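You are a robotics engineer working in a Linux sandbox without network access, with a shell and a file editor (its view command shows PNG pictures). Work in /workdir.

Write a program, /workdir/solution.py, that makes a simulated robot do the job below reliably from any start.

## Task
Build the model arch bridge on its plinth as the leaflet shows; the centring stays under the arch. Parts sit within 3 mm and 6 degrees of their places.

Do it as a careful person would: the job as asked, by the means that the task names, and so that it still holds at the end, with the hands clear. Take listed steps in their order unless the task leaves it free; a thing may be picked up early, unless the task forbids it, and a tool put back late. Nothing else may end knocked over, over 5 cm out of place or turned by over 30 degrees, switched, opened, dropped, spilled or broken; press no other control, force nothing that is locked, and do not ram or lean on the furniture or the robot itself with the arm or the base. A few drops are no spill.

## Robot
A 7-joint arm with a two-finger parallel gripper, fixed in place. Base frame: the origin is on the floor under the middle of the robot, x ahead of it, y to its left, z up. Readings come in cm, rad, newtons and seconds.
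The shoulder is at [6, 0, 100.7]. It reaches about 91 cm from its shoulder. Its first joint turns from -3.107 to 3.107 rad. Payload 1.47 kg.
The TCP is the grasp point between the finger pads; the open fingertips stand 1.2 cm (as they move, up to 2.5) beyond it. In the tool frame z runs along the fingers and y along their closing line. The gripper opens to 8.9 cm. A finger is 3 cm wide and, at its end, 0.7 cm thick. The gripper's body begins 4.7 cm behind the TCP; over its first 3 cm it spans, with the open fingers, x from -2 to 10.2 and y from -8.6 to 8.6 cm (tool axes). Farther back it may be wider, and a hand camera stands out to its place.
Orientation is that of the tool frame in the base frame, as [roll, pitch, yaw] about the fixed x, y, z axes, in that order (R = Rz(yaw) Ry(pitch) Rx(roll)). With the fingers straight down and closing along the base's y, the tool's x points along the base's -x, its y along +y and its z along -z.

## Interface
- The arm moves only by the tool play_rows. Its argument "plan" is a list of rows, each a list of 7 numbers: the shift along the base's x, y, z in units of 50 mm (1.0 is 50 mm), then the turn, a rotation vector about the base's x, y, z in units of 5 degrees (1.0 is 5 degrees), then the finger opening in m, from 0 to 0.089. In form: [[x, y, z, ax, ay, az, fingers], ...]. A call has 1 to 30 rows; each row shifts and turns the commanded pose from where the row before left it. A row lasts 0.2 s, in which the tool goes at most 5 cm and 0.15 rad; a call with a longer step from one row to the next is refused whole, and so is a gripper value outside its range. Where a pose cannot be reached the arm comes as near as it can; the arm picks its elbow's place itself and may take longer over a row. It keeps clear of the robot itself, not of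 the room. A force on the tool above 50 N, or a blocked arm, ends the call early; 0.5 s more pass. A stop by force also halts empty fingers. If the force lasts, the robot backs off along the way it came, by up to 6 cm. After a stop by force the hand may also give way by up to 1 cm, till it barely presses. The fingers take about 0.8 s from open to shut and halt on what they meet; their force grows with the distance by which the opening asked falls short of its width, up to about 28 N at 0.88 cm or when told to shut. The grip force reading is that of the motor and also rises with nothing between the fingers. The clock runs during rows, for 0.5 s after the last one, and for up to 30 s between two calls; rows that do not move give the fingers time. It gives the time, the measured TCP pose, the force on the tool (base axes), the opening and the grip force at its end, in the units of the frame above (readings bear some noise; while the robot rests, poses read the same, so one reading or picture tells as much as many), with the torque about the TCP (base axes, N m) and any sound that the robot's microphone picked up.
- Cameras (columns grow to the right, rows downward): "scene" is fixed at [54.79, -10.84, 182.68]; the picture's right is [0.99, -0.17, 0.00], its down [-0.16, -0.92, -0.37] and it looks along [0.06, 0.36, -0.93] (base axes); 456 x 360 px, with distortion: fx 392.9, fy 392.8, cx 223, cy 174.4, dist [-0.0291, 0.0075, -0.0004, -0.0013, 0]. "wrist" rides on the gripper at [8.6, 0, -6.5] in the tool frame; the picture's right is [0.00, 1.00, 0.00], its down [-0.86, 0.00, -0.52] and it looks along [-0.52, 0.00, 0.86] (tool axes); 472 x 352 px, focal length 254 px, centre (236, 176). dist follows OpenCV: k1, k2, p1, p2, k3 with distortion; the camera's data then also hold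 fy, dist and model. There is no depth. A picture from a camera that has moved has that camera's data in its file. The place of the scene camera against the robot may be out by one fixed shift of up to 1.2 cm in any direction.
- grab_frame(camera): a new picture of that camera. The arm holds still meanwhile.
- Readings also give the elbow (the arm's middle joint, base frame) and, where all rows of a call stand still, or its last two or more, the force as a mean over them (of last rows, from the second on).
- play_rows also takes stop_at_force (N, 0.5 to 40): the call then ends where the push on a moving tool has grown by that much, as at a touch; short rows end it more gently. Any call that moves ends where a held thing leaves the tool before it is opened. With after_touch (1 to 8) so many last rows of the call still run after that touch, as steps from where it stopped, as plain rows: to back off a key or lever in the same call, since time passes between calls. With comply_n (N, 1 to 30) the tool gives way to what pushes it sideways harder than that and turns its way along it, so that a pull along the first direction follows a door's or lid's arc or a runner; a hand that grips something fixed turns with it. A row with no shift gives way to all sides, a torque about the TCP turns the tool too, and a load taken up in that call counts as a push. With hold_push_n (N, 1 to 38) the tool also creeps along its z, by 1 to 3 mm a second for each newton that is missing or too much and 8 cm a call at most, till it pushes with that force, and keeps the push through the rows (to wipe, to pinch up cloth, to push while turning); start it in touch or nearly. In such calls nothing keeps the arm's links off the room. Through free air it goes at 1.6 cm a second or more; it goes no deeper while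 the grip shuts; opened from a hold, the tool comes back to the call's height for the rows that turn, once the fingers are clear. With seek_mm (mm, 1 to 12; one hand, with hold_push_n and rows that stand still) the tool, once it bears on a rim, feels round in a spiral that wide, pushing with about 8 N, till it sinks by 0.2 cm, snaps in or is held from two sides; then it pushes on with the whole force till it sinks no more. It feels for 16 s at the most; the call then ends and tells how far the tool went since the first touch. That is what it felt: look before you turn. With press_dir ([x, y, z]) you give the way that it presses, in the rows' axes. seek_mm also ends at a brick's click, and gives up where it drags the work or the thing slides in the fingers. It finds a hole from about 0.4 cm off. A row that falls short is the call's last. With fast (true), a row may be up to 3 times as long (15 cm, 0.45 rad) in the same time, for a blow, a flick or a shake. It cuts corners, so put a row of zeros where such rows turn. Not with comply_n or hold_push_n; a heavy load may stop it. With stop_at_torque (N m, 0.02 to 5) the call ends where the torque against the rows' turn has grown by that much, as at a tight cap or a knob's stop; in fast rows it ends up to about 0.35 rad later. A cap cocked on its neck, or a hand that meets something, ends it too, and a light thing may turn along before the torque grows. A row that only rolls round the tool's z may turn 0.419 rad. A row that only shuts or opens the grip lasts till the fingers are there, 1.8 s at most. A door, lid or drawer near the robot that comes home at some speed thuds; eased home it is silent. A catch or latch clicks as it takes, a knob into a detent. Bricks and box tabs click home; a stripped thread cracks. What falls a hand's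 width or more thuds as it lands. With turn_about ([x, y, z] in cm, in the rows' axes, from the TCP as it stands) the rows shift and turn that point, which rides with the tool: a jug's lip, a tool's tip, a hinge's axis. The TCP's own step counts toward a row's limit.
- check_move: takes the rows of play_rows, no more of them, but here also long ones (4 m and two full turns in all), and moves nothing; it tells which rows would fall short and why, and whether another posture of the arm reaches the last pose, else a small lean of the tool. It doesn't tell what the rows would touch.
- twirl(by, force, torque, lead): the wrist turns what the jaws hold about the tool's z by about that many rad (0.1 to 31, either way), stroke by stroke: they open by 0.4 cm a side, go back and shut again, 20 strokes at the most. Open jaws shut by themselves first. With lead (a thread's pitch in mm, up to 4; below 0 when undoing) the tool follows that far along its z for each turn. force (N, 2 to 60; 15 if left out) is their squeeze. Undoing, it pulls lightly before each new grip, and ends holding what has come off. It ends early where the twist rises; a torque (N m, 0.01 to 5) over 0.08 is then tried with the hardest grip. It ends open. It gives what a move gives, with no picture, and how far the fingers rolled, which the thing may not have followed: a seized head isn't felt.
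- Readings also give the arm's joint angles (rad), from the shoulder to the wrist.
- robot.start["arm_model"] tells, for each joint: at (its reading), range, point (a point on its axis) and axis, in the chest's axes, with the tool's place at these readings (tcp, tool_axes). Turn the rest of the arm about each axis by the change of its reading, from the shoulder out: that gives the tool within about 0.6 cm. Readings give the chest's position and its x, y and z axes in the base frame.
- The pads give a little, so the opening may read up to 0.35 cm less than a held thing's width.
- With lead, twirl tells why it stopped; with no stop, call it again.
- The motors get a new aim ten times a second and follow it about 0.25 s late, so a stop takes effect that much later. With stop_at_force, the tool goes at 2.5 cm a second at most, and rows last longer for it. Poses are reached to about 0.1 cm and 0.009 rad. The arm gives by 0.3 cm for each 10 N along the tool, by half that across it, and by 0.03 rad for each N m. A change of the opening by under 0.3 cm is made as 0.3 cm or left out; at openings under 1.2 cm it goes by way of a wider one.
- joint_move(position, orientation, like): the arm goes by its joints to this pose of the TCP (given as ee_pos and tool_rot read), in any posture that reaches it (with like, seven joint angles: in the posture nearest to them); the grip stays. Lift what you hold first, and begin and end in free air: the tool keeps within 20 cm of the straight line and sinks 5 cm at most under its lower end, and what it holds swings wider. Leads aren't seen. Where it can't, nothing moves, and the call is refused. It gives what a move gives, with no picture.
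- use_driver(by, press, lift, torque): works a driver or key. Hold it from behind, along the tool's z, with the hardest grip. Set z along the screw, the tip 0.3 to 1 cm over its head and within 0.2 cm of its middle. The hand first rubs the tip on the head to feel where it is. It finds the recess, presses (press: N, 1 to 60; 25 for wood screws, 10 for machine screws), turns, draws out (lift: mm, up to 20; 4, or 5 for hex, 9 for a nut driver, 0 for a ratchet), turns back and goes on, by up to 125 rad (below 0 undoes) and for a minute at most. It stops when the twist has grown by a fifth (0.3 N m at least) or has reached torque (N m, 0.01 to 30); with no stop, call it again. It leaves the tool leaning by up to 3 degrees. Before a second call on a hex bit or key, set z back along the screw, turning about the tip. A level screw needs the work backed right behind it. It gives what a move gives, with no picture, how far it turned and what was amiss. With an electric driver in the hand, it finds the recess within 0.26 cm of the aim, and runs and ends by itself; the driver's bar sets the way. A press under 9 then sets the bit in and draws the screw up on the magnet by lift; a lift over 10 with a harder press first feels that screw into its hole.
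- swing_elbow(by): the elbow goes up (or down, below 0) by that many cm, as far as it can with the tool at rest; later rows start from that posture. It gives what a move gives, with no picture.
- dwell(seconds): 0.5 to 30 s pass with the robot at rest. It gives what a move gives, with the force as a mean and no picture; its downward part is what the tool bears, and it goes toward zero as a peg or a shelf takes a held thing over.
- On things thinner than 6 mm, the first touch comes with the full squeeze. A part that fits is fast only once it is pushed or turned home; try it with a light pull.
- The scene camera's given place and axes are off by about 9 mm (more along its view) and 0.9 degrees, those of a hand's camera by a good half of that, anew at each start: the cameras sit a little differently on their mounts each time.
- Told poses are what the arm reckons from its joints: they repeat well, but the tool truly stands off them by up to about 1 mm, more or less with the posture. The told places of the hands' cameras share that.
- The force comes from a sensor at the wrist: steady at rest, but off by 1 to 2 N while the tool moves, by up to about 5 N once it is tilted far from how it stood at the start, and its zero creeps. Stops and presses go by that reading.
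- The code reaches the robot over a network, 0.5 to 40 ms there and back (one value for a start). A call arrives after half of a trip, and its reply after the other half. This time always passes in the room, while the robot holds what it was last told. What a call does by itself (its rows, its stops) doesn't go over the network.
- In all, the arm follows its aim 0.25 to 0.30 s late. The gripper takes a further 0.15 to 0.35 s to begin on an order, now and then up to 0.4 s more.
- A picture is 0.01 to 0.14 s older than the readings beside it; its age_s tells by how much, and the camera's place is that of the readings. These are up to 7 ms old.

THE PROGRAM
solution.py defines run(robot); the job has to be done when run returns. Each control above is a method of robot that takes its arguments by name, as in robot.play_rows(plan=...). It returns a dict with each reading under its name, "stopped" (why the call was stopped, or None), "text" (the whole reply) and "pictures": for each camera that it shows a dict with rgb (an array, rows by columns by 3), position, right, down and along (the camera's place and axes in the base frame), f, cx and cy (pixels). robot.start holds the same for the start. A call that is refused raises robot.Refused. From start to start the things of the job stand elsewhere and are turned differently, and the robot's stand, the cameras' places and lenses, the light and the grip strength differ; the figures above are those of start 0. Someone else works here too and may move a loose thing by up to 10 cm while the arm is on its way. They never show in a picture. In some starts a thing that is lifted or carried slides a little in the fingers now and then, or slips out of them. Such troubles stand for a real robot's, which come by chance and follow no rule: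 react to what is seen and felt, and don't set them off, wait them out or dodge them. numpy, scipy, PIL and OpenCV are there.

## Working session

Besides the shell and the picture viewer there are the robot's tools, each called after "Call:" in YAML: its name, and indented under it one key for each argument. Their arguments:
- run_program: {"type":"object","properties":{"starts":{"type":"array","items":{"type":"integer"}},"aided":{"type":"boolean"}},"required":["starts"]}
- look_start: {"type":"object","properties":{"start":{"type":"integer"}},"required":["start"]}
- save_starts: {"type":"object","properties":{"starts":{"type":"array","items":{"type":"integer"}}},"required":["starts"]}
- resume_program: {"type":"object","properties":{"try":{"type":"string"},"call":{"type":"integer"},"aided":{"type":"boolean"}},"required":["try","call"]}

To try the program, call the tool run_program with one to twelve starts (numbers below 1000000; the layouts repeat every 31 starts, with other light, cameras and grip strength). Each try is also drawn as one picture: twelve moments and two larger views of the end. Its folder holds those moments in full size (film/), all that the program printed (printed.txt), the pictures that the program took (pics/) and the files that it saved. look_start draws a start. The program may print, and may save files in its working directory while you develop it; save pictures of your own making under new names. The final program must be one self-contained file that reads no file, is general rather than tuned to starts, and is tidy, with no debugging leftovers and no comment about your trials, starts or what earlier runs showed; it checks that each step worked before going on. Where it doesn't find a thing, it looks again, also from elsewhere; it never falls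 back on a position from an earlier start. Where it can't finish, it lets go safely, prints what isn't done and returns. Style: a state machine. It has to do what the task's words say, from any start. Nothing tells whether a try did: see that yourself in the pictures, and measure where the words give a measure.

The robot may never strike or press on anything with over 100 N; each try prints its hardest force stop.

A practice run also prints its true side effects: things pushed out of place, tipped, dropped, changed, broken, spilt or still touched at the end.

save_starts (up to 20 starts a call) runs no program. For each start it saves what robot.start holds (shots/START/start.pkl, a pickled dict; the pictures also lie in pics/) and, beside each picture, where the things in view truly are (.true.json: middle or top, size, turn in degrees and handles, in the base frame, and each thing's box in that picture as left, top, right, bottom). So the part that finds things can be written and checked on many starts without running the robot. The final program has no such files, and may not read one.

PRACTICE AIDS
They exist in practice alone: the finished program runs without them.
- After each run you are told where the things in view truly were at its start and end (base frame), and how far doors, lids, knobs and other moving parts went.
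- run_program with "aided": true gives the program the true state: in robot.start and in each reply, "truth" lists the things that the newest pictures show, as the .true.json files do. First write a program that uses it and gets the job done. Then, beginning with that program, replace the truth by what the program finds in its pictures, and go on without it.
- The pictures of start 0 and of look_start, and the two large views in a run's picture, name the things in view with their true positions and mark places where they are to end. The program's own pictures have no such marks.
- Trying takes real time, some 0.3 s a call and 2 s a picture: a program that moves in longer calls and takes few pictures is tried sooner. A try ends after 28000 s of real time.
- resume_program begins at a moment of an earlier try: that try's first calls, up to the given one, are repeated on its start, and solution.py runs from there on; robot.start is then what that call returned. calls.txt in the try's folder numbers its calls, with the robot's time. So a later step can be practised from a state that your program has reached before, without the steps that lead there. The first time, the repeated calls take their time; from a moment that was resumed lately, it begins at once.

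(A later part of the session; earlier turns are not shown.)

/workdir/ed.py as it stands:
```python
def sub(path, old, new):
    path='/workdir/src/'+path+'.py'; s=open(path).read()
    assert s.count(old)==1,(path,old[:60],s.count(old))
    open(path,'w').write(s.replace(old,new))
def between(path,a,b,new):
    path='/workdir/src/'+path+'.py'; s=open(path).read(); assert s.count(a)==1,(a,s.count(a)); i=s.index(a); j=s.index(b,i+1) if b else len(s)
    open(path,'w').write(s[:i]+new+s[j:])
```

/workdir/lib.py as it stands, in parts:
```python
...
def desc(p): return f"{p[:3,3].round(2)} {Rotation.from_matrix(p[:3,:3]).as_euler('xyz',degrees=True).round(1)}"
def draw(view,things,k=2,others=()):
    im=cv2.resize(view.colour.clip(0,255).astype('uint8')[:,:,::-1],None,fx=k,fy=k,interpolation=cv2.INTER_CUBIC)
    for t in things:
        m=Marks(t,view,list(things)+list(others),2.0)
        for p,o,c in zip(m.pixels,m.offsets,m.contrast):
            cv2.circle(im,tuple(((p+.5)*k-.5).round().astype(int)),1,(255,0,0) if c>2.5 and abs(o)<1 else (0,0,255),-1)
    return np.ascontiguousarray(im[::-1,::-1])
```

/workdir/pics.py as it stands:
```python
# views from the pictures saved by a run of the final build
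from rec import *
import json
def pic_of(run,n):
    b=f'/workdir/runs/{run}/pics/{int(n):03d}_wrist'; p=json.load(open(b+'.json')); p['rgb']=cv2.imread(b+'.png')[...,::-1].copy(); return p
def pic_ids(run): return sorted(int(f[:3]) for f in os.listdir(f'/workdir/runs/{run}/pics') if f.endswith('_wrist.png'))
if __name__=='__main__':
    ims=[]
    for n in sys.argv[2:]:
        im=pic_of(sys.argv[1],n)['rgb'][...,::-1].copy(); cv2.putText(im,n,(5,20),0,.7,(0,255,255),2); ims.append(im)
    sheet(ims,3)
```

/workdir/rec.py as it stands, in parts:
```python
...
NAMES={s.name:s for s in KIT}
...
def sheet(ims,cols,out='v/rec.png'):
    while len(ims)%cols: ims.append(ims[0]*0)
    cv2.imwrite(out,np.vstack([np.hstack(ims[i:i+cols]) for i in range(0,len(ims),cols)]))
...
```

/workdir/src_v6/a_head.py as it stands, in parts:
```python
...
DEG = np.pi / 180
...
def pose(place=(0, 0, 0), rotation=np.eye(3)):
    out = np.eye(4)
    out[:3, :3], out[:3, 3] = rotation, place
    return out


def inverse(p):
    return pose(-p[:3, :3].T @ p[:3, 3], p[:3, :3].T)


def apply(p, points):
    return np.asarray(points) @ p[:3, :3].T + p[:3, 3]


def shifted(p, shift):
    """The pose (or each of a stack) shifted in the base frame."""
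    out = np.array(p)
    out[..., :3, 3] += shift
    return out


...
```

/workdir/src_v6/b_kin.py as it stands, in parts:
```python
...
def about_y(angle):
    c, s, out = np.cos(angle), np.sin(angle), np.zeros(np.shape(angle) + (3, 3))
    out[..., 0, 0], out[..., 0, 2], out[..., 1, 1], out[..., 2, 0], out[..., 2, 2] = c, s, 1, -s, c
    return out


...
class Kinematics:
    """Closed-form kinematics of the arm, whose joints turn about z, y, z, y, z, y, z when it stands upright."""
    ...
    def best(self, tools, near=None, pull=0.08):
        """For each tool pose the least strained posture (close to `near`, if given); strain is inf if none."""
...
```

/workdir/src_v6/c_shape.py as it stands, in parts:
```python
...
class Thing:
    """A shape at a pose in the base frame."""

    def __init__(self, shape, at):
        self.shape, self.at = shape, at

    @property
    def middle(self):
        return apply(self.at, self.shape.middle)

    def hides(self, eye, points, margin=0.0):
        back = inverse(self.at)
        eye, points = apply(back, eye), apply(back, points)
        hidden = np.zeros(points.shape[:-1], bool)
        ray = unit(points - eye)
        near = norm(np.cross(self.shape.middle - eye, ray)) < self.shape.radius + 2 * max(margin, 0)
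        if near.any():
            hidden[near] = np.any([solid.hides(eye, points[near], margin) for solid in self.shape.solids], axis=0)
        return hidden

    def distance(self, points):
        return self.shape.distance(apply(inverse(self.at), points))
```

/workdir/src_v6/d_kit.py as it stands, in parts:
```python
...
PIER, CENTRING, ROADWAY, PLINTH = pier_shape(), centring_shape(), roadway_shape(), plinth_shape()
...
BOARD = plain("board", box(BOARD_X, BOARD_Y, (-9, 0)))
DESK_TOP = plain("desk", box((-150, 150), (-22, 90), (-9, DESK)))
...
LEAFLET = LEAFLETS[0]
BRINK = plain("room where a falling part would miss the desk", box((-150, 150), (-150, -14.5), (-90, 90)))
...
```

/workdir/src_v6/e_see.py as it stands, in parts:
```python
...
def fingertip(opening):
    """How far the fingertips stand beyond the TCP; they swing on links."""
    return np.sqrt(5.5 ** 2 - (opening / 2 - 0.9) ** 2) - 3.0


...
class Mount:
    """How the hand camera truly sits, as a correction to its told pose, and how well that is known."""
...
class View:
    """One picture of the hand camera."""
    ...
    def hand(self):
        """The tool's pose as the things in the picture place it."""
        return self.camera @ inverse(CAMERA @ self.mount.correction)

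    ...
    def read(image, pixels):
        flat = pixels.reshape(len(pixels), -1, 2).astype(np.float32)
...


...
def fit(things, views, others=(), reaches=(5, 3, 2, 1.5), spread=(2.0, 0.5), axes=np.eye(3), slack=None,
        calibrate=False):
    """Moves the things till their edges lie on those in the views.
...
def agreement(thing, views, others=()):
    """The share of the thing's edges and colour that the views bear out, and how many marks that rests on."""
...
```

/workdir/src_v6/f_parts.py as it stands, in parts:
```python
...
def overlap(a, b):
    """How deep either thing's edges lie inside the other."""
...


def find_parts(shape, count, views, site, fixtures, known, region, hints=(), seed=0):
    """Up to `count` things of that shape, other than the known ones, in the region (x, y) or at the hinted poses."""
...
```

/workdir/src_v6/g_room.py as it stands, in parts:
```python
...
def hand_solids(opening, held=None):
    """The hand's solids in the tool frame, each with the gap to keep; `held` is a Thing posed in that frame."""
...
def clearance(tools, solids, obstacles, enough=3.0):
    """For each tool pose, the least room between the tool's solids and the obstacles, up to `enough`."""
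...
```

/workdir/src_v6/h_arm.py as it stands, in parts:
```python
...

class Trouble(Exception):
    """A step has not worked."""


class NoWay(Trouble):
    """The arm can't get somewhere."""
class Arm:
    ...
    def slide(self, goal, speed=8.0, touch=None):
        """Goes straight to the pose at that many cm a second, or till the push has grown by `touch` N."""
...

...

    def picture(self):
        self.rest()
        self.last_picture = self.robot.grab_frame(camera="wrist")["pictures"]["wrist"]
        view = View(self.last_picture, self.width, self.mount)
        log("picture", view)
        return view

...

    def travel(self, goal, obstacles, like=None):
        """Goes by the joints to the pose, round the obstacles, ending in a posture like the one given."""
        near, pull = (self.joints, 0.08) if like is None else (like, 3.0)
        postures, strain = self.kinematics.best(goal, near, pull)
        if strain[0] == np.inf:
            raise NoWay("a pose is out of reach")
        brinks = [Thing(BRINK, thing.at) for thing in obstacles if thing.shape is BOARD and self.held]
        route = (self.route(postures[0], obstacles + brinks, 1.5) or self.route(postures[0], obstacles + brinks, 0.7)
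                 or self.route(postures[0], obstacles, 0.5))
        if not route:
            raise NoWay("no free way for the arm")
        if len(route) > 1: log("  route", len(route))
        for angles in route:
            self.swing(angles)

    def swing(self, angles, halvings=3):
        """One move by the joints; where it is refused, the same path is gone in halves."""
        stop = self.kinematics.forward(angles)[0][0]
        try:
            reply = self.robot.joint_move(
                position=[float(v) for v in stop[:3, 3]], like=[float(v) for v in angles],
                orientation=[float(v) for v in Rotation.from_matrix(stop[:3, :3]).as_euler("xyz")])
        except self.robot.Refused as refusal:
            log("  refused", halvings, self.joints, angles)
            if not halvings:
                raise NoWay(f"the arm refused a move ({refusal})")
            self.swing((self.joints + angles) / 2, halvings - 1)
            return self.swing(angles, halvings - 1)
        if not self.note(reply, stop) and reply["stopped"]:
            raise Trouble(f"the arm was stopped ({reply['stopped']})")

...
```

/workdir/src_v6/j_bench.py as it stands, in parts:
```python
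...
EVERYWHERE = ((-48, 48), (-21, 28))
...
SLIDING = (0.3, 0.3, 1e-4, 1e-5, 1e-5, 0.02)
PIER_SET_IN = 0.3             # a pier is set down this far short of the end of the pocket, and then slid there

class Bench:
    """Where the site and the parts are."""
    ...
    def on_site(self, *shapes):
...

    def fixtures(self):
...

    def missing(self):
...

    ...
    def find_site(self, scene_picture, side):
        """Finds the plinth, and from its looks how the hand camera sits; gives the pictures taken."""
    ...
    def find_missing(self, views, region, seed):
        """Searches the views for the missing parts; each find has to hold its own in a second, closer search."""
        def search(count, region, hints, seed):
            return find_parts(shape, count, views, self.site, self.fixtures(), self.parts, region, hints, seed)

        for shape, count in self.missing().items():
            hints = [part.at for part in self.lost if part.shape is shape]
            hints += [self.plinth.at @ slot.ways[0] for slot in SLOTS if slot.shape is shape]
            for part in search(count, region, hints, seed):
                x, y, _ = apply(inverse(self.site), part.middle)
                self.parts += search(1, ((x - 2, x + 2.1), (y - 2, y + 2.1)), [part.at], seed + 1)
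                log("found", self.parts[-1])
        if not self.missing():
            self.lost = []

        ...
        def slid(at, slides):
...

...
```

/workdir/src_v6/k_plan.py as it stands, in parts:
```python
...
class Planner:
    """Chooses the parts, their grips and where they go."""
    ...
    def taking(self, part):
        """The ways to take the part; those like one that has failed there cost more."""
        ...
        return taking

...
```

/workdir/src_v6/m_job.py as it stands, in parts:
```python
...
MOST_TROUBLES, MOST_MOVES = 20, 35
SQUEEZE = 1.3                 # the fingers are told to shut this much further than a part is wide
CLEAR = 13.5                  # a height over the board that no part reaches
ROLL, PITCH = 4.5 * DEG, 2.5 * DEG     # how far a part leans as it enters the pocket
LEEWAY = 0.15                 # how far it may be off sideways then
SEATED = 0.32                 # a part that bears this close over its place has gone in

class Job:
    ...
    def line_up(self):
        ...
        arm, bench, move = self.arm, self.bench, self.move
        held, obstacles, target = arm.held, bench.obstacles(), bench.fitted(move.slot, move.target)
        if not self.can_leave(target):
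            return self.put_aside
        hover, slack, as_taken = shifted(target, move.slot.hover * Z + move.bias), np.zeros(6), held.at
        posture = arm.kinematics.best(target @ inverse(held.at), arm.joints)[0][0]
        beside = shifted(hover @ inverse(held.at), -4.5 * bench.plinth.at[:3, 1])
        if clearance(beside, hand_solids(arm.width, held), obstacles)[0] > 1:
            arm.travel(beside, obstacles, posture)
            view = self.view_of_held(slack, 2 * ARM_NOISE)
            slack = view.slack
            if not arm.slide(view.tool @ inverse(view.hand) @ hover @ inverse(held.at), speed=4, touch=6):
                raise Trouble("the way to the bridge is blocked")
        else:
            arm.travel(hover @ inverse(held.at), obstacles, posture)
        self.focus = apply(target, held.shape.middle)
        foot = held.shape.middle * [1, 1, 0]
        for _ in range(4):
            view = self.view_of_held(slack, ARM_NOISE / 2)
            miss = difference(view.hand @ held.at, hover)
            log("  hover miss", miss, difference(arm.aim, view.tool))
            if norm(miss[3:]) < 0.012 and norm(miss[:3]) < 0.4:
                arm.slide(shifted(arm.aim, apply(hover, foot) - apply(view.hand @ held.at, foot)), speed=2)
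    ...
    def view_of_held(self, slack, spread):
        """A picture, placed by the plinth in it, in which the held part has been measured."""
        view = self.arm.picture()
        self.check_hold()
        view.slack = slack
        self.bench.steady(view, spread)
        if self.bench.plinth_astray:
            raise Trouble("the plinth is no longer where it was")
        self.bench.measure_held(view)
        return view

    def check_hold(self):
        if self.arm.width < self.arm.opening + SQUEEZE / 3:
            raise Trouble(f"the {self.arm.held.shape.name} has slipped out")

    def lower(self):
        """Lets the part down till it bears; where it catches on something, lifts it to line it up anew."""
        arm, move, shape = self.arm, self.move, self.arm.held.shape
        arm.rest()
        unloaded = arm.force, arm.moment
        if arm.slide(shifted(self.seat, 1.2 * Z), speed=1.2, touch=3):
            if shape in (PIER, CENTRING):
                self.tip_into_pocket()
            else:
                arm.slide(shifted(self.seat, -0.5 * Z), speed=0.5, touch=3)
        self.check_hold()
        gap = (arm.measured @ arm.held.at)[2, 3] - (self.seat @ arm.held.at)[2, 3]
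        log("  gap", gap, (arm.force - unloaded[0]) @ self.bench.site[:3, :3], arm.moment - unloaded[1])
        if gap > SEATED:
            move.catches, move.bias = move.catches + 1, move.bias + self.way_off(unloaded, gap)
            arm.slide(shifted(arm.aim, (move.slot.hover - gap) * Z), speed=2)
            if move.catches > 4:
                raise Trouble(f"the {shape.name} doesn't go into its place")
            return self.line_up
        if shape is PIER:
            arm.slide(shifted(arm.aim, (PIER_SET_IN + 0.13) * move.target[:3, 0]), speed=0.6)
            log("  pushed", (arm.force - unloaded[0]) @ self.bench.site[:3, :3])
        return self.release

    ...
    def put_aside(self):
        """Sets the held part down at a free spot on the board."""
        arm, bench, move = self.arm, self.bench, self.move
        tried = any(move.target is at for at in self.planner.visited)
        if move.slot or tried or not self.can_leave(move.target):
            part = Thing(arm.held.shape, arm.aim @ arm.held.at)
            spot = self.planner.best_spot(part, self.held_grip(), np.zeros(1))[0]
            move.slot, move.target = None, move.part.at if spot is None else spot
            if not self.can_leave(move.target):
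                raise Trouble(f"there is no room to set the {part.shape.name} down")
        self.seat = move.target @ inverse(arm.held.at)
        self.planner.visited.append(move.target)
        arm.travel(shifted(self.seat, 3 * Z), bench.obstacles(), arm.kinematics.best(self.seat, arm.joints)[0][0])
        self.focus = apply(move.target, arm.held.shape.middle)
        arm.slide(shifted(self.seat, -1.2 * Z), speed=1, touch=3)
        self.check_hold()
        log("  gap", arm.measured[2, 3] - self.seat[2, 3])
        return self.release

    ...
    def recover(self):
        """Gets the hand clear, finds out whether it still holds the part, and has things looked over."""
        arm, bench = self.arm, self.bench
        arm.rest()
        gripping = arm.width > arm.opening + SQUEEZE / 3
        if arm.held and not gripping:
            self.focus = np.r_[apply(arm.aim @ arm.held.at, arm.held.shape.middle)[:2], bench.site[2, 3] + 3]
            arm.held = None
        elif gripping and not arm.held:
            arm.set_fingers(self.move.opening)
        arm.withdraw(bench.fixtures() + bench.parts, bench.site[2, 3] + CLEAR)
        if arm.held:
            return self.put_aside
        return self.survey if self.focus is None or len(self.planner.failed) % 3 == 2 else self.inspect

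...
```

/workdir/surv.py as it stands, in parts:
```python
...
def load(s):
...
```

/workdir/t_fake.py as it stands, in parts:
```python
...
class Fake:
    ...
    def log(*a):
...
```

View /workdir/runs/022_start500021/film.png

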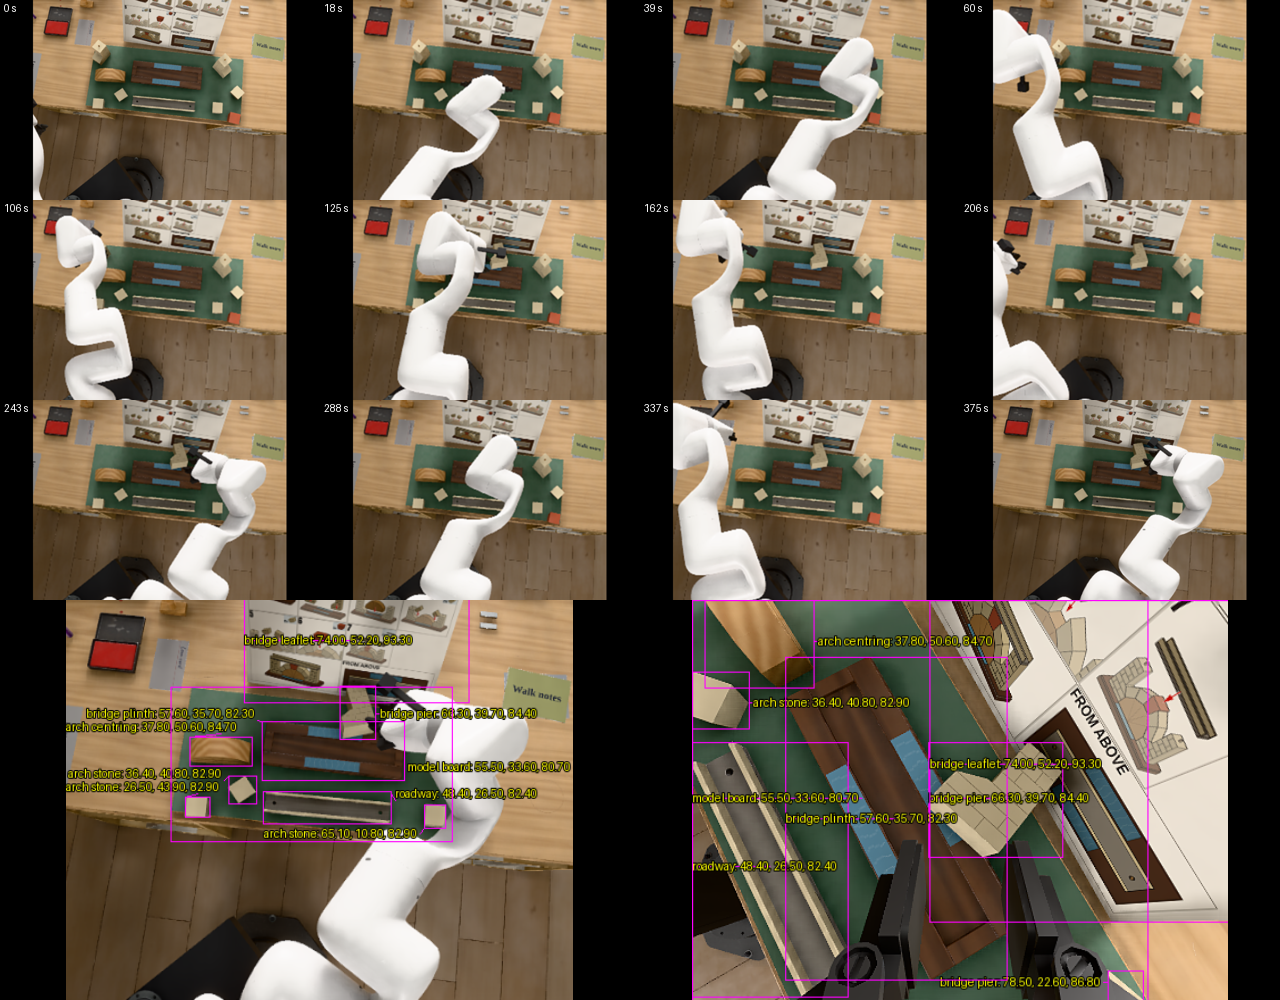

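```bash
cd /workdir; cat >> pics.py <<'E'
def replay_site(run):
    """Bench with the site and mount found from the run's first pictures."""
    ids=pic_ids(run)[1:]; start=pickle.load(open('/workdir/shots/0/start.pkl','rb'))
    class A:
        kinematics=Kinematics(start); mount=Mount(); held=None; k=0
        def look(s,*a):
            s.last_picture=pic_of(run,ids[s.k]); s.k+=1; return View(s.last_picture,8.9,s.mount)
    b=Bench(A()); sc=json.load(open(f'/workdir/runs/{run}/pics/000_scene.json')); sc['rgb']=cv2.imread(f'/workdir/runs/{run}/pics/000_scene.png')[...,::-1].copy()
    views=b.find_site(sc,-90); views+=[b.arm.look() for _ in range(6)]
    return b,views,ids[12:]
E
cat > t_slid.py <<'E'
from pics import *
b,views,ids=replay_site('022_start500017'); m=b.arm.mount; ims=[]
for n,(x,z,a) in ((59,(0,7.6,0)),(63,(3.4,10.2,25))):
    v=View(pic_of('022_start500017',n),4.1,m); out=[]
    for dx in(-.6,0,.6):
      for dz in(-.6,0,.6):
        t=Thing(PIER,v.hand@pose((x+dx,0,z+dz),about_y(a*DEG)@np.diag([-1,1,-1.]))); fit([t],[v],reaches=(12,8,5,3,2,1.5),spread=(0.6,0.2,0.6,0.02,0.1,0.02),axes=v.hand[:3,:3]); out.append((agreement(t,[v]),t.at))
    s,at=max(out,key=lambda r:r[0]); print(n,s,'lowest corner over board',apply(inverse(b.site)@at,PIER.corners)[:,2].min().round(2),'in hand',(inverse(v.hand)@at)[:3,3].round(2),at[:3,2].round(2))
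    ims.append(draw(v,[Thing(PIER,at)],1))
sheet(ims,2,'v/slid.png')
E
cat > t_lost.py <<'E'
from pics import *
import time
run='022_start500021'; b,views,ids=replay_site(run)
for seed in range(3): b.find_missing(views,EVERYWHERE,2*seed)
print(b.missing(),ids)
pickle.dump((b.site,b.plinth.at,b.arm.mount.correction,[(p.shape.name,p.at) for p in b.parts]),open('data/lost21.pkl','wb'))
E
(OMP_NUM_THREADS=1 timeout 500 python t_slid.py | tail -2) & (OMP_NUM_THREADS=1 timeout 500 python t_lost.py | tail -1); wait; cat lib.py | head -30
```

```text
import glob,pickle,time,sys,json
def log(*a): pass
for _f in sorted(glob.glob('/workdir/src/[a-y]_*.py')): exec(compile(open(_f).read(),_f,'exec'))
np.set_printoptions(precision=2,suppress=True,linewidth=170)
def P(x,y,z,yaw): return pose((x,y,z),turn(Z*yaw*DEG))
def desc(p): return f"{p[:3,3].round(2)} {Rotation.from_matrix(p[:3,:3]).as_euler('xyz',degrees=True).round(1)}"
def draw(view,things,k=2,others=()):
    im=cv2.resize(view.colour.clip(0,255).astype('uint8')[:,:,::-1],None,fx=k,fy=k,interpolation=cv2.INTER_CUBIC)
    for t in things:
        m=Marks(t,view,list(things)+list(others),2.0)
        for p,o,c in zip(m.pixels,m.offsets,m.contrast):
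            cv2.circle(im,tuple(((p+.5)*k-.5).round().astype(int)),1,(255,0,0) if c>2.5 and abs(o)<1 else (0,0,255),-1)
    return np.ascontiguousarray(im[::-1,::-1])Traceback (most recent call last):
  File "/workdir/t_lost.py", line 3, in <module>
    run='022_start500021'; b,views,ids=replay_site(run)
                                       ~~~~~~~~~~~^^^^^
  File "/workdir/pics.py", line 14, in replay_site
    ids=pic_ids(run)[1:]; start=pickle.load(open('/workdir/shots/0/start.pkl','rb'))
        ~~~~~~~^^^^^
  File "/workdir/pics.py", line 6, in pic_ids
    def pic_ids(run): return sorted(int(f[:3]) for f in os.listdir(f'/workdir/runs/{run}/pics') if f.endswith('_wrist.png'))
                                                        ^^
NameError: name 'os' is not defined. Did you forget to import 'os'?
Traceback (most recent call last):
  File "/workdir/t_slid.py", line 2, in <module>
    b,views,ids=replay_site('022_start500017'); m=b.arm.mount; ims=[]
                ~~~~~~~~~~~^^^^^^^^^^^^^^^^^^^
  File "/workdir/pics.py", line 14, in replay_site
    ids=pic_ids(run)[1:]; start=pickle.load(open('/workdir/shots/0/start.pkl','rb'))
        ~~~~~~~^^^^^
  File "/workdir/pics.py", line 6, in pic_ids
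    def pic_ids(run): return sorted(int(f[:3]) for f in os.listdir(f'/workdir/runs/{run}/pics') if f.endswith('_wrist.png'))
                                                        ^^
NameError: name 'os' is not defined. Did you forget to import 'os'?
```

View /workdir/v/slid.png

```text
The path /workdir/v/slid.png does not exist. Please provide a valid path.
```

```bash
cd /workdir; sed -i 's/^import json$/import json,os/' pics.py; (OMP_NUM_THREADS=1 timeout 500 python t_slid.py | tail -2) & (OMP_NUM_THREADS=1 timeout 500 python t_lost.py | tail -1); wait
```

```text
59 (np.float64(0.9164538226050243), 130.0) lowest corner over board 3.1 in hand [0.53 0.01 6.96] [-0.  0.  1.]
63 (np.float64(0.92193479046271), 125.0) lowest corner over board 0.09 in hand [3.77 0.04 9.25] [ 0.27 -0.28  0.92]
{} [50, 54, 60, 68, 71, 75, 78, 82, 86, 89, 93, 96, 100, 103, 107, 110, 113, 117, 120, 124, 127, 130, 134, 137, 140, 143, 147, 150, 153, 157, 161, 164, 167, 170, 174, 177, 181, 184, 187, 190, 194, 198, 201, 204, 207, 211, 214, 217, 220, 223, 228, 232]
```

View /workdir/v/slid.png

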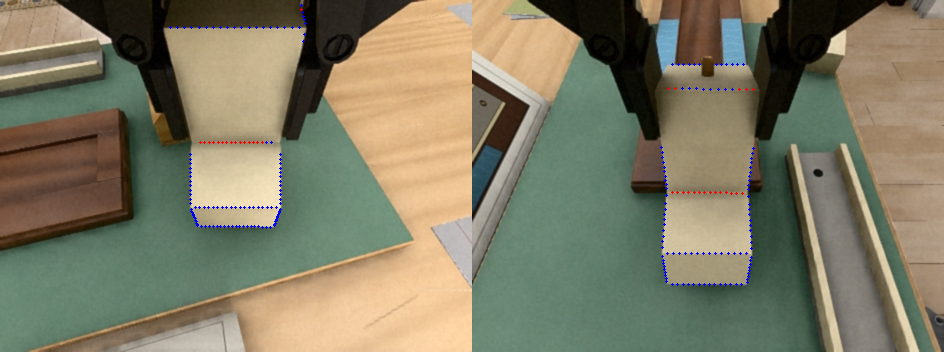

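```bash
cd /workdir; cat > t_lost2.py <<'E'
from pics import *
import lib
run='022_start500021'; site,pl,corr,parts=pickle.load(open('data/lost21.pkl','rb'))
class A: mount=Mount(); held=None
A.mount.correction=corr; b=Bench(A); b.site=site; b.plinth.at=pl; b.parts=[Thing(NAMES[n],a) for n,a in parts]
b.parts.remove(min((p for p in b.parts if p.shape is PIER),key=lambda p:p.middle[0]))
ids=pic_ids(run)[1:][12:]
def V(r): return [View(pic_of(run,n),6.0 if 0 else 3.1,A.mount) for n in r]
lib.log=lambda *a: print(*[desc(inverse(site)@x.at) if isinstance(x,Thing) else x for x in a])
for grp in (ids[3:8],ids[8:19],ids[19:30]):
    views=V(grp); t=time.time()
    for seed in (0,2):
        f=find_parts(PIER,1,views,site,b.fixtures(),b.parts,EVERYWHERE,(),seed); print(grp,[ (x.middle.round(1),desc(inverse(site)@x.at)) for x in f])
views=V(ids[8:19])
f=find_parts(PIER,1,views,site,b.on_site(BOARD,DESK_TOP)+[b.plinth],b.parts,((-5,12),(3,14)),(),0)
for x in f: print('no leaflet',x.middle.round(1),apply(inverse(site),x.middle),desc(inverse(site)@x.at),[round(overlap(x,o),2) for o in b.fixtures()],agreement(x,views,b.parts))
sheet([draw(v,f,1) for v in V(ids[3:9])],3)
E
OMP_NUM_THREADS=1 timeout 550 python t_lost2.py | sed 's/np.float64//g'
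```

```text
rivals pier 481 []
[68, 71, 75, 78, 82] []
rivals pier 481 []
[68, 71, 75, 78, 82] []
rivals pier 1155 []
[86, 89, 93, 96, 100, 103, 107, 110, 113, 117, 120] []
rivals pier 1155 []
[86, 89, 93, 96, 100, 103, 107, 110, 113, 117, 120] []
rivals pier 1071 []
[124, 127, 130, 134, 137, 140, 143, 147, 150, 153, 157] []
rivals pier 1071 []
[124, 127, 130, 134, 137, 140, 143, 147, 150, 153, 157] []
rivals pier 70 [(0.85)]
no leaflet [66.4 39.6 84.5] [3.36 8.92 2.91] [5.04 4.05 4.14] [-103.5    4.2   18. ] [(-0.05), (-1.04), (1.17), (0.02)] ((0.8418044311822974), 553.0)
```

View /workdir/v/rec.png

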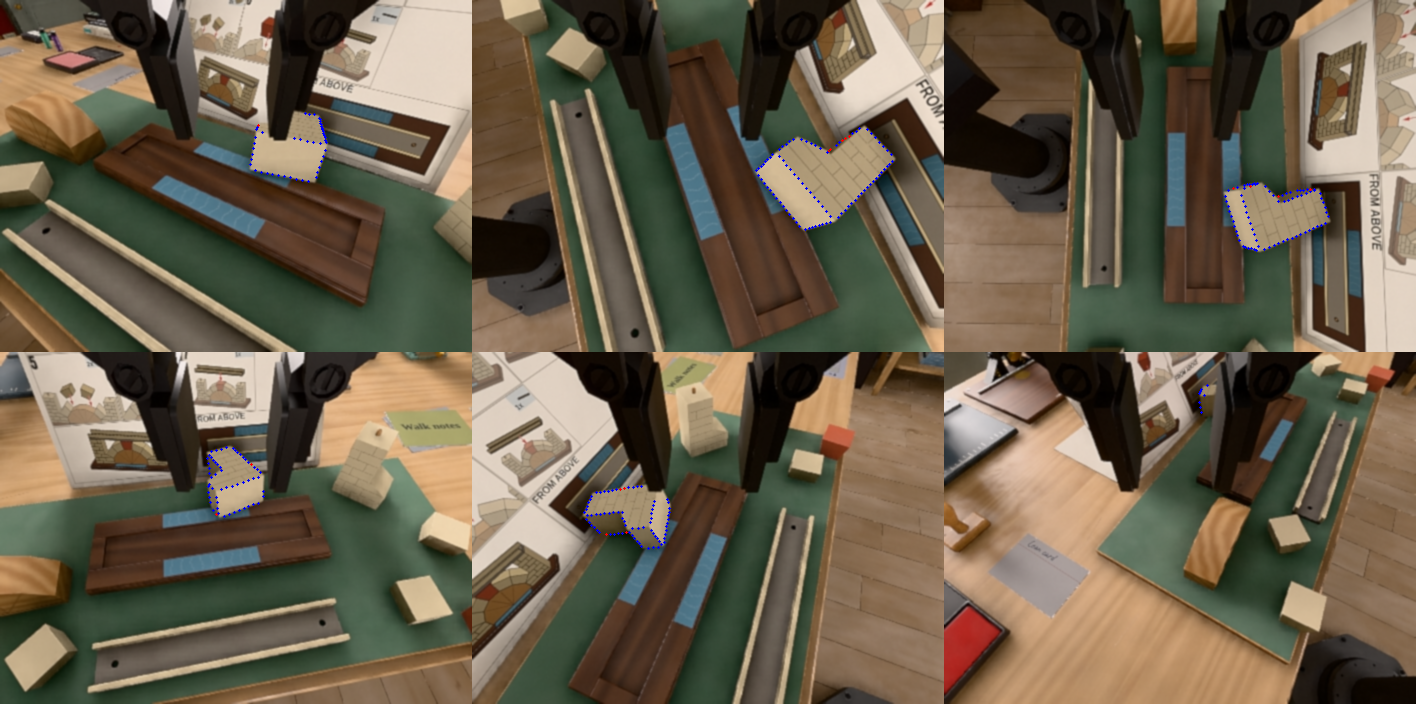

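```bash
cd /workdir; python - <<'E'
from ed import *
sub('h_arm','''class Trouble(Exception):''','''SQUEEZE = 1.3                 # the fingers are told to shut this much further than a part is wide
BERTH = 1.5                   # the gap that is kept to things on the way, where there is room


class Trouble(Exception):''')
sub('h_arm','''    @property
    def force(self):''','''    @property
    def gripping(self):
        return self.width > self.opening + SQUEEZE / 3

    @property
    def force(self):''')
sub('h_arm','''    def picture(self):''','''    def check_hold(self):
        if not self.gripping:
            raise Trouble(f"the {self.held.shape.name} has slipped out")

    def picture(self):''')
between('h_arm','    def travel(self','    def swing(self','''    def travel(self, goal, obstacles, like=None, shunned=()):
        """Goes by the joints to the pose, ending in a posture like the one given.

        The way leads round the obstacles and, if it can, round the shunned things, of which the first matters most.
        """
        near, pull = (self.joints, 0.08) if like is None else (like, 3.0)
        postures, strain = self.kinematics.best(goal, near, pull)
        if strain[0] == np.inf:
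            raise NoWay("a pose is out of reach")
        wishes = [(shunned, BERTH), (shunned, 0.7)] + [(shunned[:1], 0.7)] * (len(shunned) > 1) + [((), 0.5)]
        for things, wanted in wishes:
            route = self.route(postures[0], [*obstacles, *things], wanted)
            log("  route", len(route or []), len(things), wanted)
            if route:
                for angles in route:
                    self.swing(angles)
                return
        raise NoWay("no free way for the arm")

    def carry(self, goal, obstacles, like):
        """Takes the held part up, across and down to the pose.

        It goes over the desk, and so high that, should it slip, it falls clear of the fingers and isn't dragged along.
        """
        solids, corners = hand_solids(self.width, self.held), apply(self.held.at, self.held.shape.corners)
        tips = [(x, 0, fingertip(self.width)) for x in (-1.5, 1.5)]
        depth = max(apply(tool, corners)[:, 2].max() - apply(tool, tips)[:, 2].min() for tool in (self.aim, goal))
        floors = [Thing(thing.shape, shifted(thing.at, (min(depth, 5.0) - BERTH) * Z))
                  for thing in obstacles if thing.shape in (DESK_TOP, BOARD, PLINTH)]
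        brink = [Thing(BRINK, thing.at) for thing in obstacles if thing.shape is BOARD]

        def over(tool):
            tools = np.array([shifted(tool, rise * Z) for rise in np.arange(0, 6.1, 0.5)])
            room = clearance(tools, solids, obstacles)
            free = (room > min(room[0], BERTH) - 0.1) & (self.kinematics.best(tools)[1] < np.inf)
            return tools[np.argmin(np.r_[free[1:], False] & (clearance(tools, solids, floors) < BERTH))]

        first, last = over(self.aim), over(goal)
        log("  carry", depth, first[2, 3] - self.aim[2, 3], last[2, 3] - goal[2, 3])
        if first[2, 3] > self.aim[2, 3]:
            self.slide(first, speed=4)
            self.check_hold()
        self.travel(last, obstacles, like, brink + floors)
        if last[2, 3] > goal[2, 3] and not self.slide(goal, speed=2.5, touch=6):
            raise Trouble(f"the {self.held.shape.name} can't be let down")

''')
sub('m_job','SQUEEZE = 1.3                 # the fingers are told to shut this much further than a part is wide\n','')
between('m_job','    def check_hold(self)','    def lower(self)','')
s=open('src/m_job.py').read()
s=s.replace('''        view = self.arm.picture()
        self.check_hold()''','''        view = self.arm.picture()
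        self.arm.check_hold()''').replace('self.check_hold()','arm.check_hold()')
s=s.replace('''        gripping = arm.width > arm.opening + SQUEEZE / 3
        if arm.held and not gripping:''','''        if arm.held and not arm.gripping:''').replace('elif gripping and','elif arm.gripping and')
s=s.replace('arm.travel(beside,','arm.carry(beside,').replace('arm.travel(hover @','arm.carry(hover @').replace('arm.travel(shifted(self.seat, 3','arm.carry(shifted(self.seat, 3')
open('src/m_job.py','w').write(s)
sub('j_bench','''        """Searches the views for the missing parts; each find has to hold its own in a second, closer search."""
        def search(count, region, hints, seed):
            return find_parts(shape, count, views, self.site, self.fixtures(), self.parts, region, hints, seed)
''','''        """Searches the views for the missing parts; each find has to hold its own in a second, closer search."""
        fixtures = self.on_site(BOARD, DESK_TOP) + [self.plinth, Thing(LEAFLET, self.site @ pose(LEAFLET_GIVES * Y))]

        def search(count, region, hints, seed):
            return find_parts(shape, count, views, self.site, fixtures, self.parts, region, hints, seed)
''')
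sub('j_bench','''PIER_SET_IN =''','''LEAFLET_GIVES = 4.0           # how far a falling part may push the leaflet back
PIER_SET_IN =''')
E
grep -n "check_hold\|gripping\|arm.carry\|arm.travel" src/m_job.py
cat > t_lost2.py <<'E'
from pics import *
import lib
run='022_start500021'; site,pl,corr,parts=pickle.load(open('data/lost21.pkl','rb'))
class A: mount=Mount(); held=None; kinematics=Kinematics(pickle.load(open('/workdir/shots/21/start.pkl','rb')))
A.mount.correction=corr; b=Bench(A); b.site=site; b.plinth.at=pl; b.parts=[Thing(NAMES[n],a) for n,a in parts]
b.parts.remove(min((p for p in b.parts if p.shape is PIER),key=lambda p:p.middle[0]))
ids=pic_ids(run)[1:][12:]
def V(r): return [View(pic_of(run,n),3.1,A.mount) for n in r]
for grp in (ids[3:8],ids[8:19],ids[19:30]):
    views=V(grp); b.parts=b.parts[:8]
    for seed in (0,2):
        b.find_missing(views,EVERYWHERE,seed); print(seed,b.missing())
t=Planner(b).taking(b.parts[-1]); print(t.costs.min(),t.askew,(t.costs<np.inf).sum())
E
(OMP_NUM_THREADS=1 timeout 550 python t_lost2.py) & (OMP_NUM_THREADS=1 timeout 550 python t_fake.py 6 19 -v | grep -E "carry|route|moves|TROUBLE|Error|cpu" | grep -vE "route 1 0 1.5|route [23] 0 1.5" | tr '\n' ';' | cut -c1-2500); wait
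```

```text
102:        arm.travel(tools[max(np.argmin(np.r_[free, False]) - 1, 0)], obstacles,
161:            arm.carry(beside, obstacles, posture)
167:            arm.carry(hover @ inverse(held.at), obstacles, posture)
185:        self.arm.check_hold()
203:        arm.check_hold()
272:        arm.carry(shifted(self.seat, 3 * Z), bench.obstacles(), arm.kinematics.best(self.seat, arm.joints)[0][0])
275:        arm.check_hold()
294:        if arm.held and not arm.gripping:
297:        elif arm.gripping and not arm.held:
0 {}
2 {}
0 {}
2 {}
0 {}
2 {}
1.411667527135706 False 401
   moves 13 troubles 0 time 522 legs 35 | pier[29, 20, 1]>[24, -1, 2][-0.  1.  0.] k240 t50/49 ASKEW13 ; pier[24, -1, 2]>[24, -1, 5][-0. -0.  1.] k146 t10/79 ; stone[35, -11, 1]>[-22, -5, 1][-0. -0.  1.] k251 t21/29 ; stone[37, 0, 0]>[-28, -1, 2][1.  0.  0.2] k29 t32/32;   cpu 152;   moves 10 troubles 0 time 421 legs 21 | pier[-31, 18, 1]>[-28, -3, 2][ 0. -1.  0.] k165 t20/20;   cpu 57;
```

```bash
cd /workdir; cat t_fake.py | cut -c1-220
```

```text
# t_fake.py <layout files or survey starts...> : runs the state machine on a kinematic fake with perfect perception
import lib,os
from lib import *
NAMES={s.name:s for s in KIT}
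VERB='-v' in sys.argv
def layouts():
    return {int(f.split('/')[-1][:-4]):f for f in glob.glob('/workdir/lay/*.pkl')}
class Fake:
    class Refused(Exception): pass
    def __init__(s,start):
        s.start=dict(start,pictures={'scene':None}); s.kin=Kinematics(start); s.q=np.array(start['joint angles']); s.w=8.9; s.t=0; s.n=0
        s.p=s.kin.forward(s.q)[0][0]; s.jump=0; s.expo={}
    def rep(s,stopped=None):
        s.n+=1
        return dict(stopped=stopped,time_s=s.t,ee_pos=s.p[:3,3].copy(),tool_rot=Rotation.from_matrix(s.p[:3,:3]).as_euler('xyz'),ft_force=[0,0,0],moment=[0,0,0],grip_width=s.w,grip_force=0,**{'joint angles':s.q.copy()})
    def dwell(s,seconds): s.t+=seconds; return s.rep()
    def grab_frame(s,camera):
        c=s.p@CAMERA
        return dict(pictures={camera:dict(rgb=np.zeros((352,472,3),np.uint8),position=c[:3,3],right=c[:3,0],down=c[:3,1],along=c[:3,2],f=254,cx=236,cy=176)})
    def joint_move(s,position,orientation,like):
        if s.job.arm.held: # exposure
            m=(inverse(s.job.bench.site)@s.kin.forward(s.q+np.linspace(0,1,30)[:,None]*(np.array(like)-s.q))[0])@np.r_[s.job.arm.held.middle,1]
            s.expo.setdefault(s.job.moves,[]).append((m[:,1].min(),m[:,2].max()))
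        s.p=pose(position,Rotation.from_euler('xyz',orientation).as_matrix()); s.t+=np.abs(np.array(like)-s.q).max()/.8+1; s.q=np.array(like); return s.rep()
    def play_rows(s,plan,stop_at_force=None):
        j=s.job
        for r in plan:
            p=nudged(s.p,np.r_[np.array(r[:3])*5,np.array(r[3:6])*5*DEG]); s.t+=.2
            if j.arm.held and stop_at_force and r[2]<0 and j.seat is not None and norm((p-j.seat)[:2,3])<1.5 and p[2,3]<j.seat[2,3]: return s.rep('touch')
            q,st=s.kin.best(p,s.q,3.0)
            if st[0]==np.inf: print('   FAKE unreachable row'); return s.rep('unreachable')
            if np.abs(q[0]-s.q).max()>1: print('   FAKE posture jump',s.q,q[0])
            s.p,s.q=p,q[0]
            s.w=r[6]*100
            if j.move and s.w<j.move.grip.widths[0]-.5: s.w=j.move.grip.widths[0]
        return s.rep()
def trial(d):
    f=Fake(d['start']); job=f.job=Job(f); b=job.bench; out=[]
    def find_site(p,side): b.site=b.plinth.at=d['site']; return [b.look(*w) for w in PLINTH_VIEWS]
    def find_missing(*a):
        if not b.parts: b.parts=[Thing(NAMES[n],a) for n,a in d['parts']]
    def measure_held(view,turning=None):
        if turning is not None: job.arm.held.at=turning
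    b.find_site,b.find_missing,b.measure_held=find_site,find_missing,measure_held
    b.update=b.steady=b.follow_plinth=lambda *a,**k:None; b.refit=lambda part,*a,**k:(part,1.0)
    def log(*a):
        if a[0]=='MOVE':
            m=a[1]; c=lambda at:apply(inverse(b.site)@at,m.part.shape.middle).round(0).astype(int).tolist()
            tl=lambda t:int(np.arccos(-t[2,2])/DEG)
            out.append(f"{m.part.shape.name[-5:]}{c(m.part.at)}>{m.slot.name if m.slot else str(c(m.target))+str((inverse(b.site)@m.target)[2,:3].round(1))} k{m.grip.kinds[0]} t{tl(m.part.at@m.tool)}/{tl(m.target@m.grip.
            if VERB: print('  ',out[-1],flush=True)
        elif a[0]=='  route': job.legs+=a[1]-1
        elif VERB and a[0] in('table','best spot'): print('  ',*a)
    lib.log=log; job.legs=0; job.run()
    print('   y/z',' '.join('%.0f/%.0f'%(min(a for a,b in v),max(b for a,b in v)) for v in f.expo.values()))
    print('   moves',job.moves-1,'troubles',job.troubles,'time %.0f'%f.t,'legs',job.legs,'|',' ; '.join(o for o in out if '>[' in o or 't_drop' in sys.argv[0]))
if __name__=='__main__':
    L=layouts()
    for s in [int(a) for a in sys.argv[1:] if a[0]!='-'] or sorted(L):
        print('layout',s,flush=True); t=time.time(); trial(pickle.load(open(L[s],'rb'))); print('   cpu %.0f'%(time.time()-t),flush=True)
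```

```bash
cd /workdir; awk '{printf "%s:%s:%s ", $1,$2,substr($4,1,1)}' runs/021_start500011/calls.txt | tr ' ' '\n' | sed -n 205,345p | tr '\n' ' '; echo; python -c "
from pics import *
print(pic_ids('021_start500011')[55:100])"
```

```text
205:337.5:j 206:338.5:d 207:338.5:g 208:340.0:p 209:341.0:d 210:341.0:g 211:342.4:p 212:343.4:d 213:343.4:g 214:344.6:p 215:345.6:d 216:349.4:p 217:351.1:p 218:352.0:p 219:353.0:d 220:355.8:p 221:356.6:j 222:357.6:d 223:357.6:g 224:358.8:p 225:359.8:d 226:363.7:p 227:365.7:p 228:366.6:p 229:367.6:d 230:370.4:p 231:371.2:j 232:372.2:d 233:372.2:g 234:373.6:p 235:374.6:d 236:374.6:g 237:376.0:p 238:377.0:d 239:377.0:g 240:378.2:p 241:379.2:d 242:383.0:p 243:386.0:p 244:387.0:p 245:388.0:d 246:390.9:p 247:391.9:d 248:395.1:p 249:405.7:j 250:408.3:j 251:413.2:p 252:414.8:p 253:417.5:p 254:419.3:j 255:420.3:d 256:420.3:g 257:422.0:j 258:423.0:d 259:423.0:g 260:425.2:j 261:426.2:d 262:426.2:g 263:429.8:j 264:430.7:j 265:431.5:j 266:438.2:j 267:439.2:d 268:439.2:g 269:441.0:j 270:442.0:d 271:442.0:g 272:454.9:p 273:456.1:j 274:457.2:d 275:457.2:g 276:460.7:p 277:461.7:d 278:461.7:g 279:465.2:p 280:466.8:p 281:468.4:p 282:469.4:d 283:469.4:g 284:471.0:j 285:472.1:j 286:473.2:j 287:474.1:j 288:475.1:d 289:475.1:g 290:475.9:p 291:477.0:d 292:477.0:g 293:477.8:p 294:478.8:d 295:482.6:p 296:486.5:p 297:488.0:p 298:490.6:p 299:496.2:j 300:497.2:d 301:497.2:g 302:498.8:j 303:499.8:d 304:499.8:g 305:508.3:p 306:511.0:j 307:512.3:j 308:513.4:d 309:513.4:g 310:516.9:p 311:517.9:d 312:517.9:g 313:521.4:p 314:522.9:p 315:524.5:p 316:525.5:d 317:525.5:g 318:528.7:j 319:529.8:j 320:530.6:j 321:531.6:d 322:531.6:g 323:532.5:p 324:533.5:d 325:538.1:p 326:541.9:p 327:543.5:p 328:546.2:p 329:547.5:j 330:548.9:j 331:549.9:d 332:549.9:g 333:551.4:j 334:552.4:d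 335:552.4:g 336:558.9:p 337:563.2:j 338:564.2:d 339:564.2:g 340:567.7:p 341:568.7:d 342:568.8:g 343:572.2:p 344:573.8:p 345:575.3:p 
[311, 314, 319, 322, 327, 333, 336, 346, 349, 355, 358, 363, 368, 379, 382, 386, 390, 395, 400, 403, 414, 417, 421, 424, 429, 435, 438, 447, 450, 455, 458, 463, 468, 471, 481, 484, 488, 491, 496, 500, 503, 513, 516, 519, 522]
```

```bash
cd /workdir; python - <<'E'
from pics import *
run='021_start500011'; ids=pic_ids(run)[1:]
g=[int(l.split()[0]) for l in open(f'runs/{run}/calls.txt') if 'grab_frame' in l]
m=dict(zip(g,ids)); print([(c,m[c]) for c in g if 160<c<245])
pick=[c for c in g if 160<c<245][-13:]
ims=[]
for c in pick[0::2][:6]:
    im=pic_of(run,m[c])['rgb'][::-1,::-1,::-1].copy(); cv2.putText(im,f'call {c}',(5,20),0,.7,(0,255,255),2); ims.append(im)
sheet(ims,3)
E
sed -i "s/elif a\[0\]=='  route': job.legs+=a\[1\]-1/elif a[0]=='  route':\n            job.legs+=max(a[1]-1,0)\n            if a[3]<1.5 and a[1]: print('   lesser route',a,job.moves)\n        elif a[0]=='  carry': print('   c%.1f+%.1f+%.1f'%a[1:],end='')/" t_fake.py; sed -i "s/and norm((p-j.seat)\[:2,3\])<1.5 and p\[2,3\]<j.seat\[2,3\]/and norm((p-j.seat)[:2,3])<1.5 and p[2,3]<j.seat[2,3] and r[2]>-0.06/" t_fake.py
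(OMP_NUM_THREADS=1 timeout 560 python t_fake.py 0 6 1 > f1.txt 2>&1) & (OMP_NUM_THREADS=1 timeout 560 python t_fake.py 16 29 26 > f2.txt 2>&1); wait; cat f1.txt f2.txt | cut -c1-330
```

```text
[(161, 192), (166, 198), (171, 203), (174, 206), (177, 209), (180, 213), (189, 222), (192, 225), (195, 229), (198, 232), (207, 241), (210, 245), (213, 248), (223, 258), (233, 269), (236, 272), (239, 275)]
layout 0
   c4.2+1.5+3.0   c4.2+2.0+1.5   c3.5+1.0+2.5   c3.8+1.0+0.0   c2.5+0.0+0.0   c2.5+0.0+0.0   c2.7+0.0+0.0   c2.2+0.0+0.0   c1.7+0.0+0.0   c1.6+0.0+0.0   lesser route ('  route', 3, 4, 0.7) 10
The bridge stands.
   y/z -5/14 5/23 -5/16 -5/18 -16/13 -12/15 -7/17 -16/13 -5/16 -13/16
   moves 10 troubles 0 time 425 legs 24 | pier[37, 7, 5]>[-24, 5, 5][ 0. -0.  1.] k25 t53/69 ASKEW14
   cpu 91
layout 6
   c3.5+0.5+2.5   c3.4+0.5+0.5   lesser route ('  route', 3, 4, 0.7) 2
   c5.9+2.5+2.5   c5.9+2.5+4.0   c3.8+1.0+0.0   c2.9+0.0+0.0   c3.1+0.5+0.5   c2.5+0.0+0.0   c3.2+0.5+0.0   c3.2+0.5+0.0   c3.8+2.5+1.0   c3.9+1.0+0.0   c1.6+0.0+0.0The bridge stands.
   y/z -5/12 -1/15 -6/14 -5/15 -9/16 -10/12 -11/11 -15/16 -10/17 -16/12 -2/16 -9/15 -13/14
   moves 13 troubles 0 time 522 legs 36 | pier[29, 20, 1]>[24, -1, 2][-0.  1.  0.] k240 t50/49 ASKEW13 ; pier[24, -1, 2]>[24, -1, 5][-0. -0.  1.] k146 t10/79 ; stone[35, -11, 1]>[-22, -5, 1][-0. -0.  1.] k251 t21/29 ; stone[37, 0, 0]>[-28, -1, 2][1.  0.  0.2] k29 t32/32
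   cpu 145
layout 1
   c3.5+1.0+2.5   c5.9+2.0+4.0   c3.8+1.0+0.0   c2.5+0.0+0.0   c2.4+0.0+0.0   c3.2+0.5+0.0   c2.6+0.5+0.0   c2.4+0.0+0.0   c1.6+0.0+0.0The bridge stands.
   y/z -4/13 -4/13 -9/18 -15/19 -11/19 -5/18 -4/16 -4/17 -13/14
   moves 9 troubles 0 time 409 legs 21 | 
   cpu 51
layout 16
   c5.0+2.5+3.5   c2.6+0.0+0.0   lesser route ('  route', 4, 0, 0.5) 2
   c6.0+2.5+2.5   c3.5+1.0+2.5   c2.6+0.0+0.0   c2.9+0.0+0.0   c2.5+0.0+0.0   c3.2+0.5+0.0   c3.2+0.5+0.0   c2.4+0.0+0.0   c1.6+0.0+0.0   lesser route ('  route', 3, 4, 0.7) 11
The bridge stands.
   y/z -5/15 -9/36 -10/14 -9/15 -5/19 -0/18 -10/15 -12/12 -10/15 -5/16 -13/16
   moves 11 troubles 0 time 475 legs 34 | pier[24, 19, 1]>[-42, -9, 1][ 0. -1.  0.] k232 t50/49 ASKEW14 ; pier[-42, -9, 1]>[-42, -9, 4][0. 0. 1.] k126 t10/79
   cpu 121
layout 29
   c3.6+0.5+2.5   c4.0+2.5+1.0   c5.8+2.5+4.0   c2.6+0.0+0.0   c2.5+0.0+0.0   c2.5+1.0+0.0   c2.9+0.0+0.0   c3.2+0.5+0.0   c2.8+0.0+0.0   c2.3+0.0+0.0   c1.6+0.0+0.0   lesser route ('  route', 3, 4, 0.7) 11
The bridge stands.
   y/z -5/14 3/12 -5/21 -5/19 -13/19 -17/18 -0/17 -5/17 -6/16 -9/15 -13/16
   moves 11 troubles 0 time 460 legs 31 | pier[33, 16, 4]>[24, 3, 5][0. 0. 1.] k147 t69/69 ASKEW29 ; stone[35, -17, 1]>[-22, -5, 1][ 0. -0.  1.] k257 t3/29
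   cpu 99
layout 26
   c3.5+0.5+2.5   c2.4+1.0+0.0   c6.1+2.5+4.0   c3.8+1.0+0.0   c2.9+0.0+0.0   c2.5+0.0+0.0   c3.2+0.5+0.0   c3.1+0.5+0.0   c2.4+0.0+0.0   c1.6+0.0+0.0The bridge stands.
   y/z -4/16 -7/30 -8/16 -9/19 -11/14 -13/18 -11/12 -15/17 -4/19 -13/28
   moves 10 troubles 0 time 437 legs 24 | pier[29, 19, 1]>[-42, -3, 1][-0. -1.  0.] k232 t50/50
   cpu 69
```

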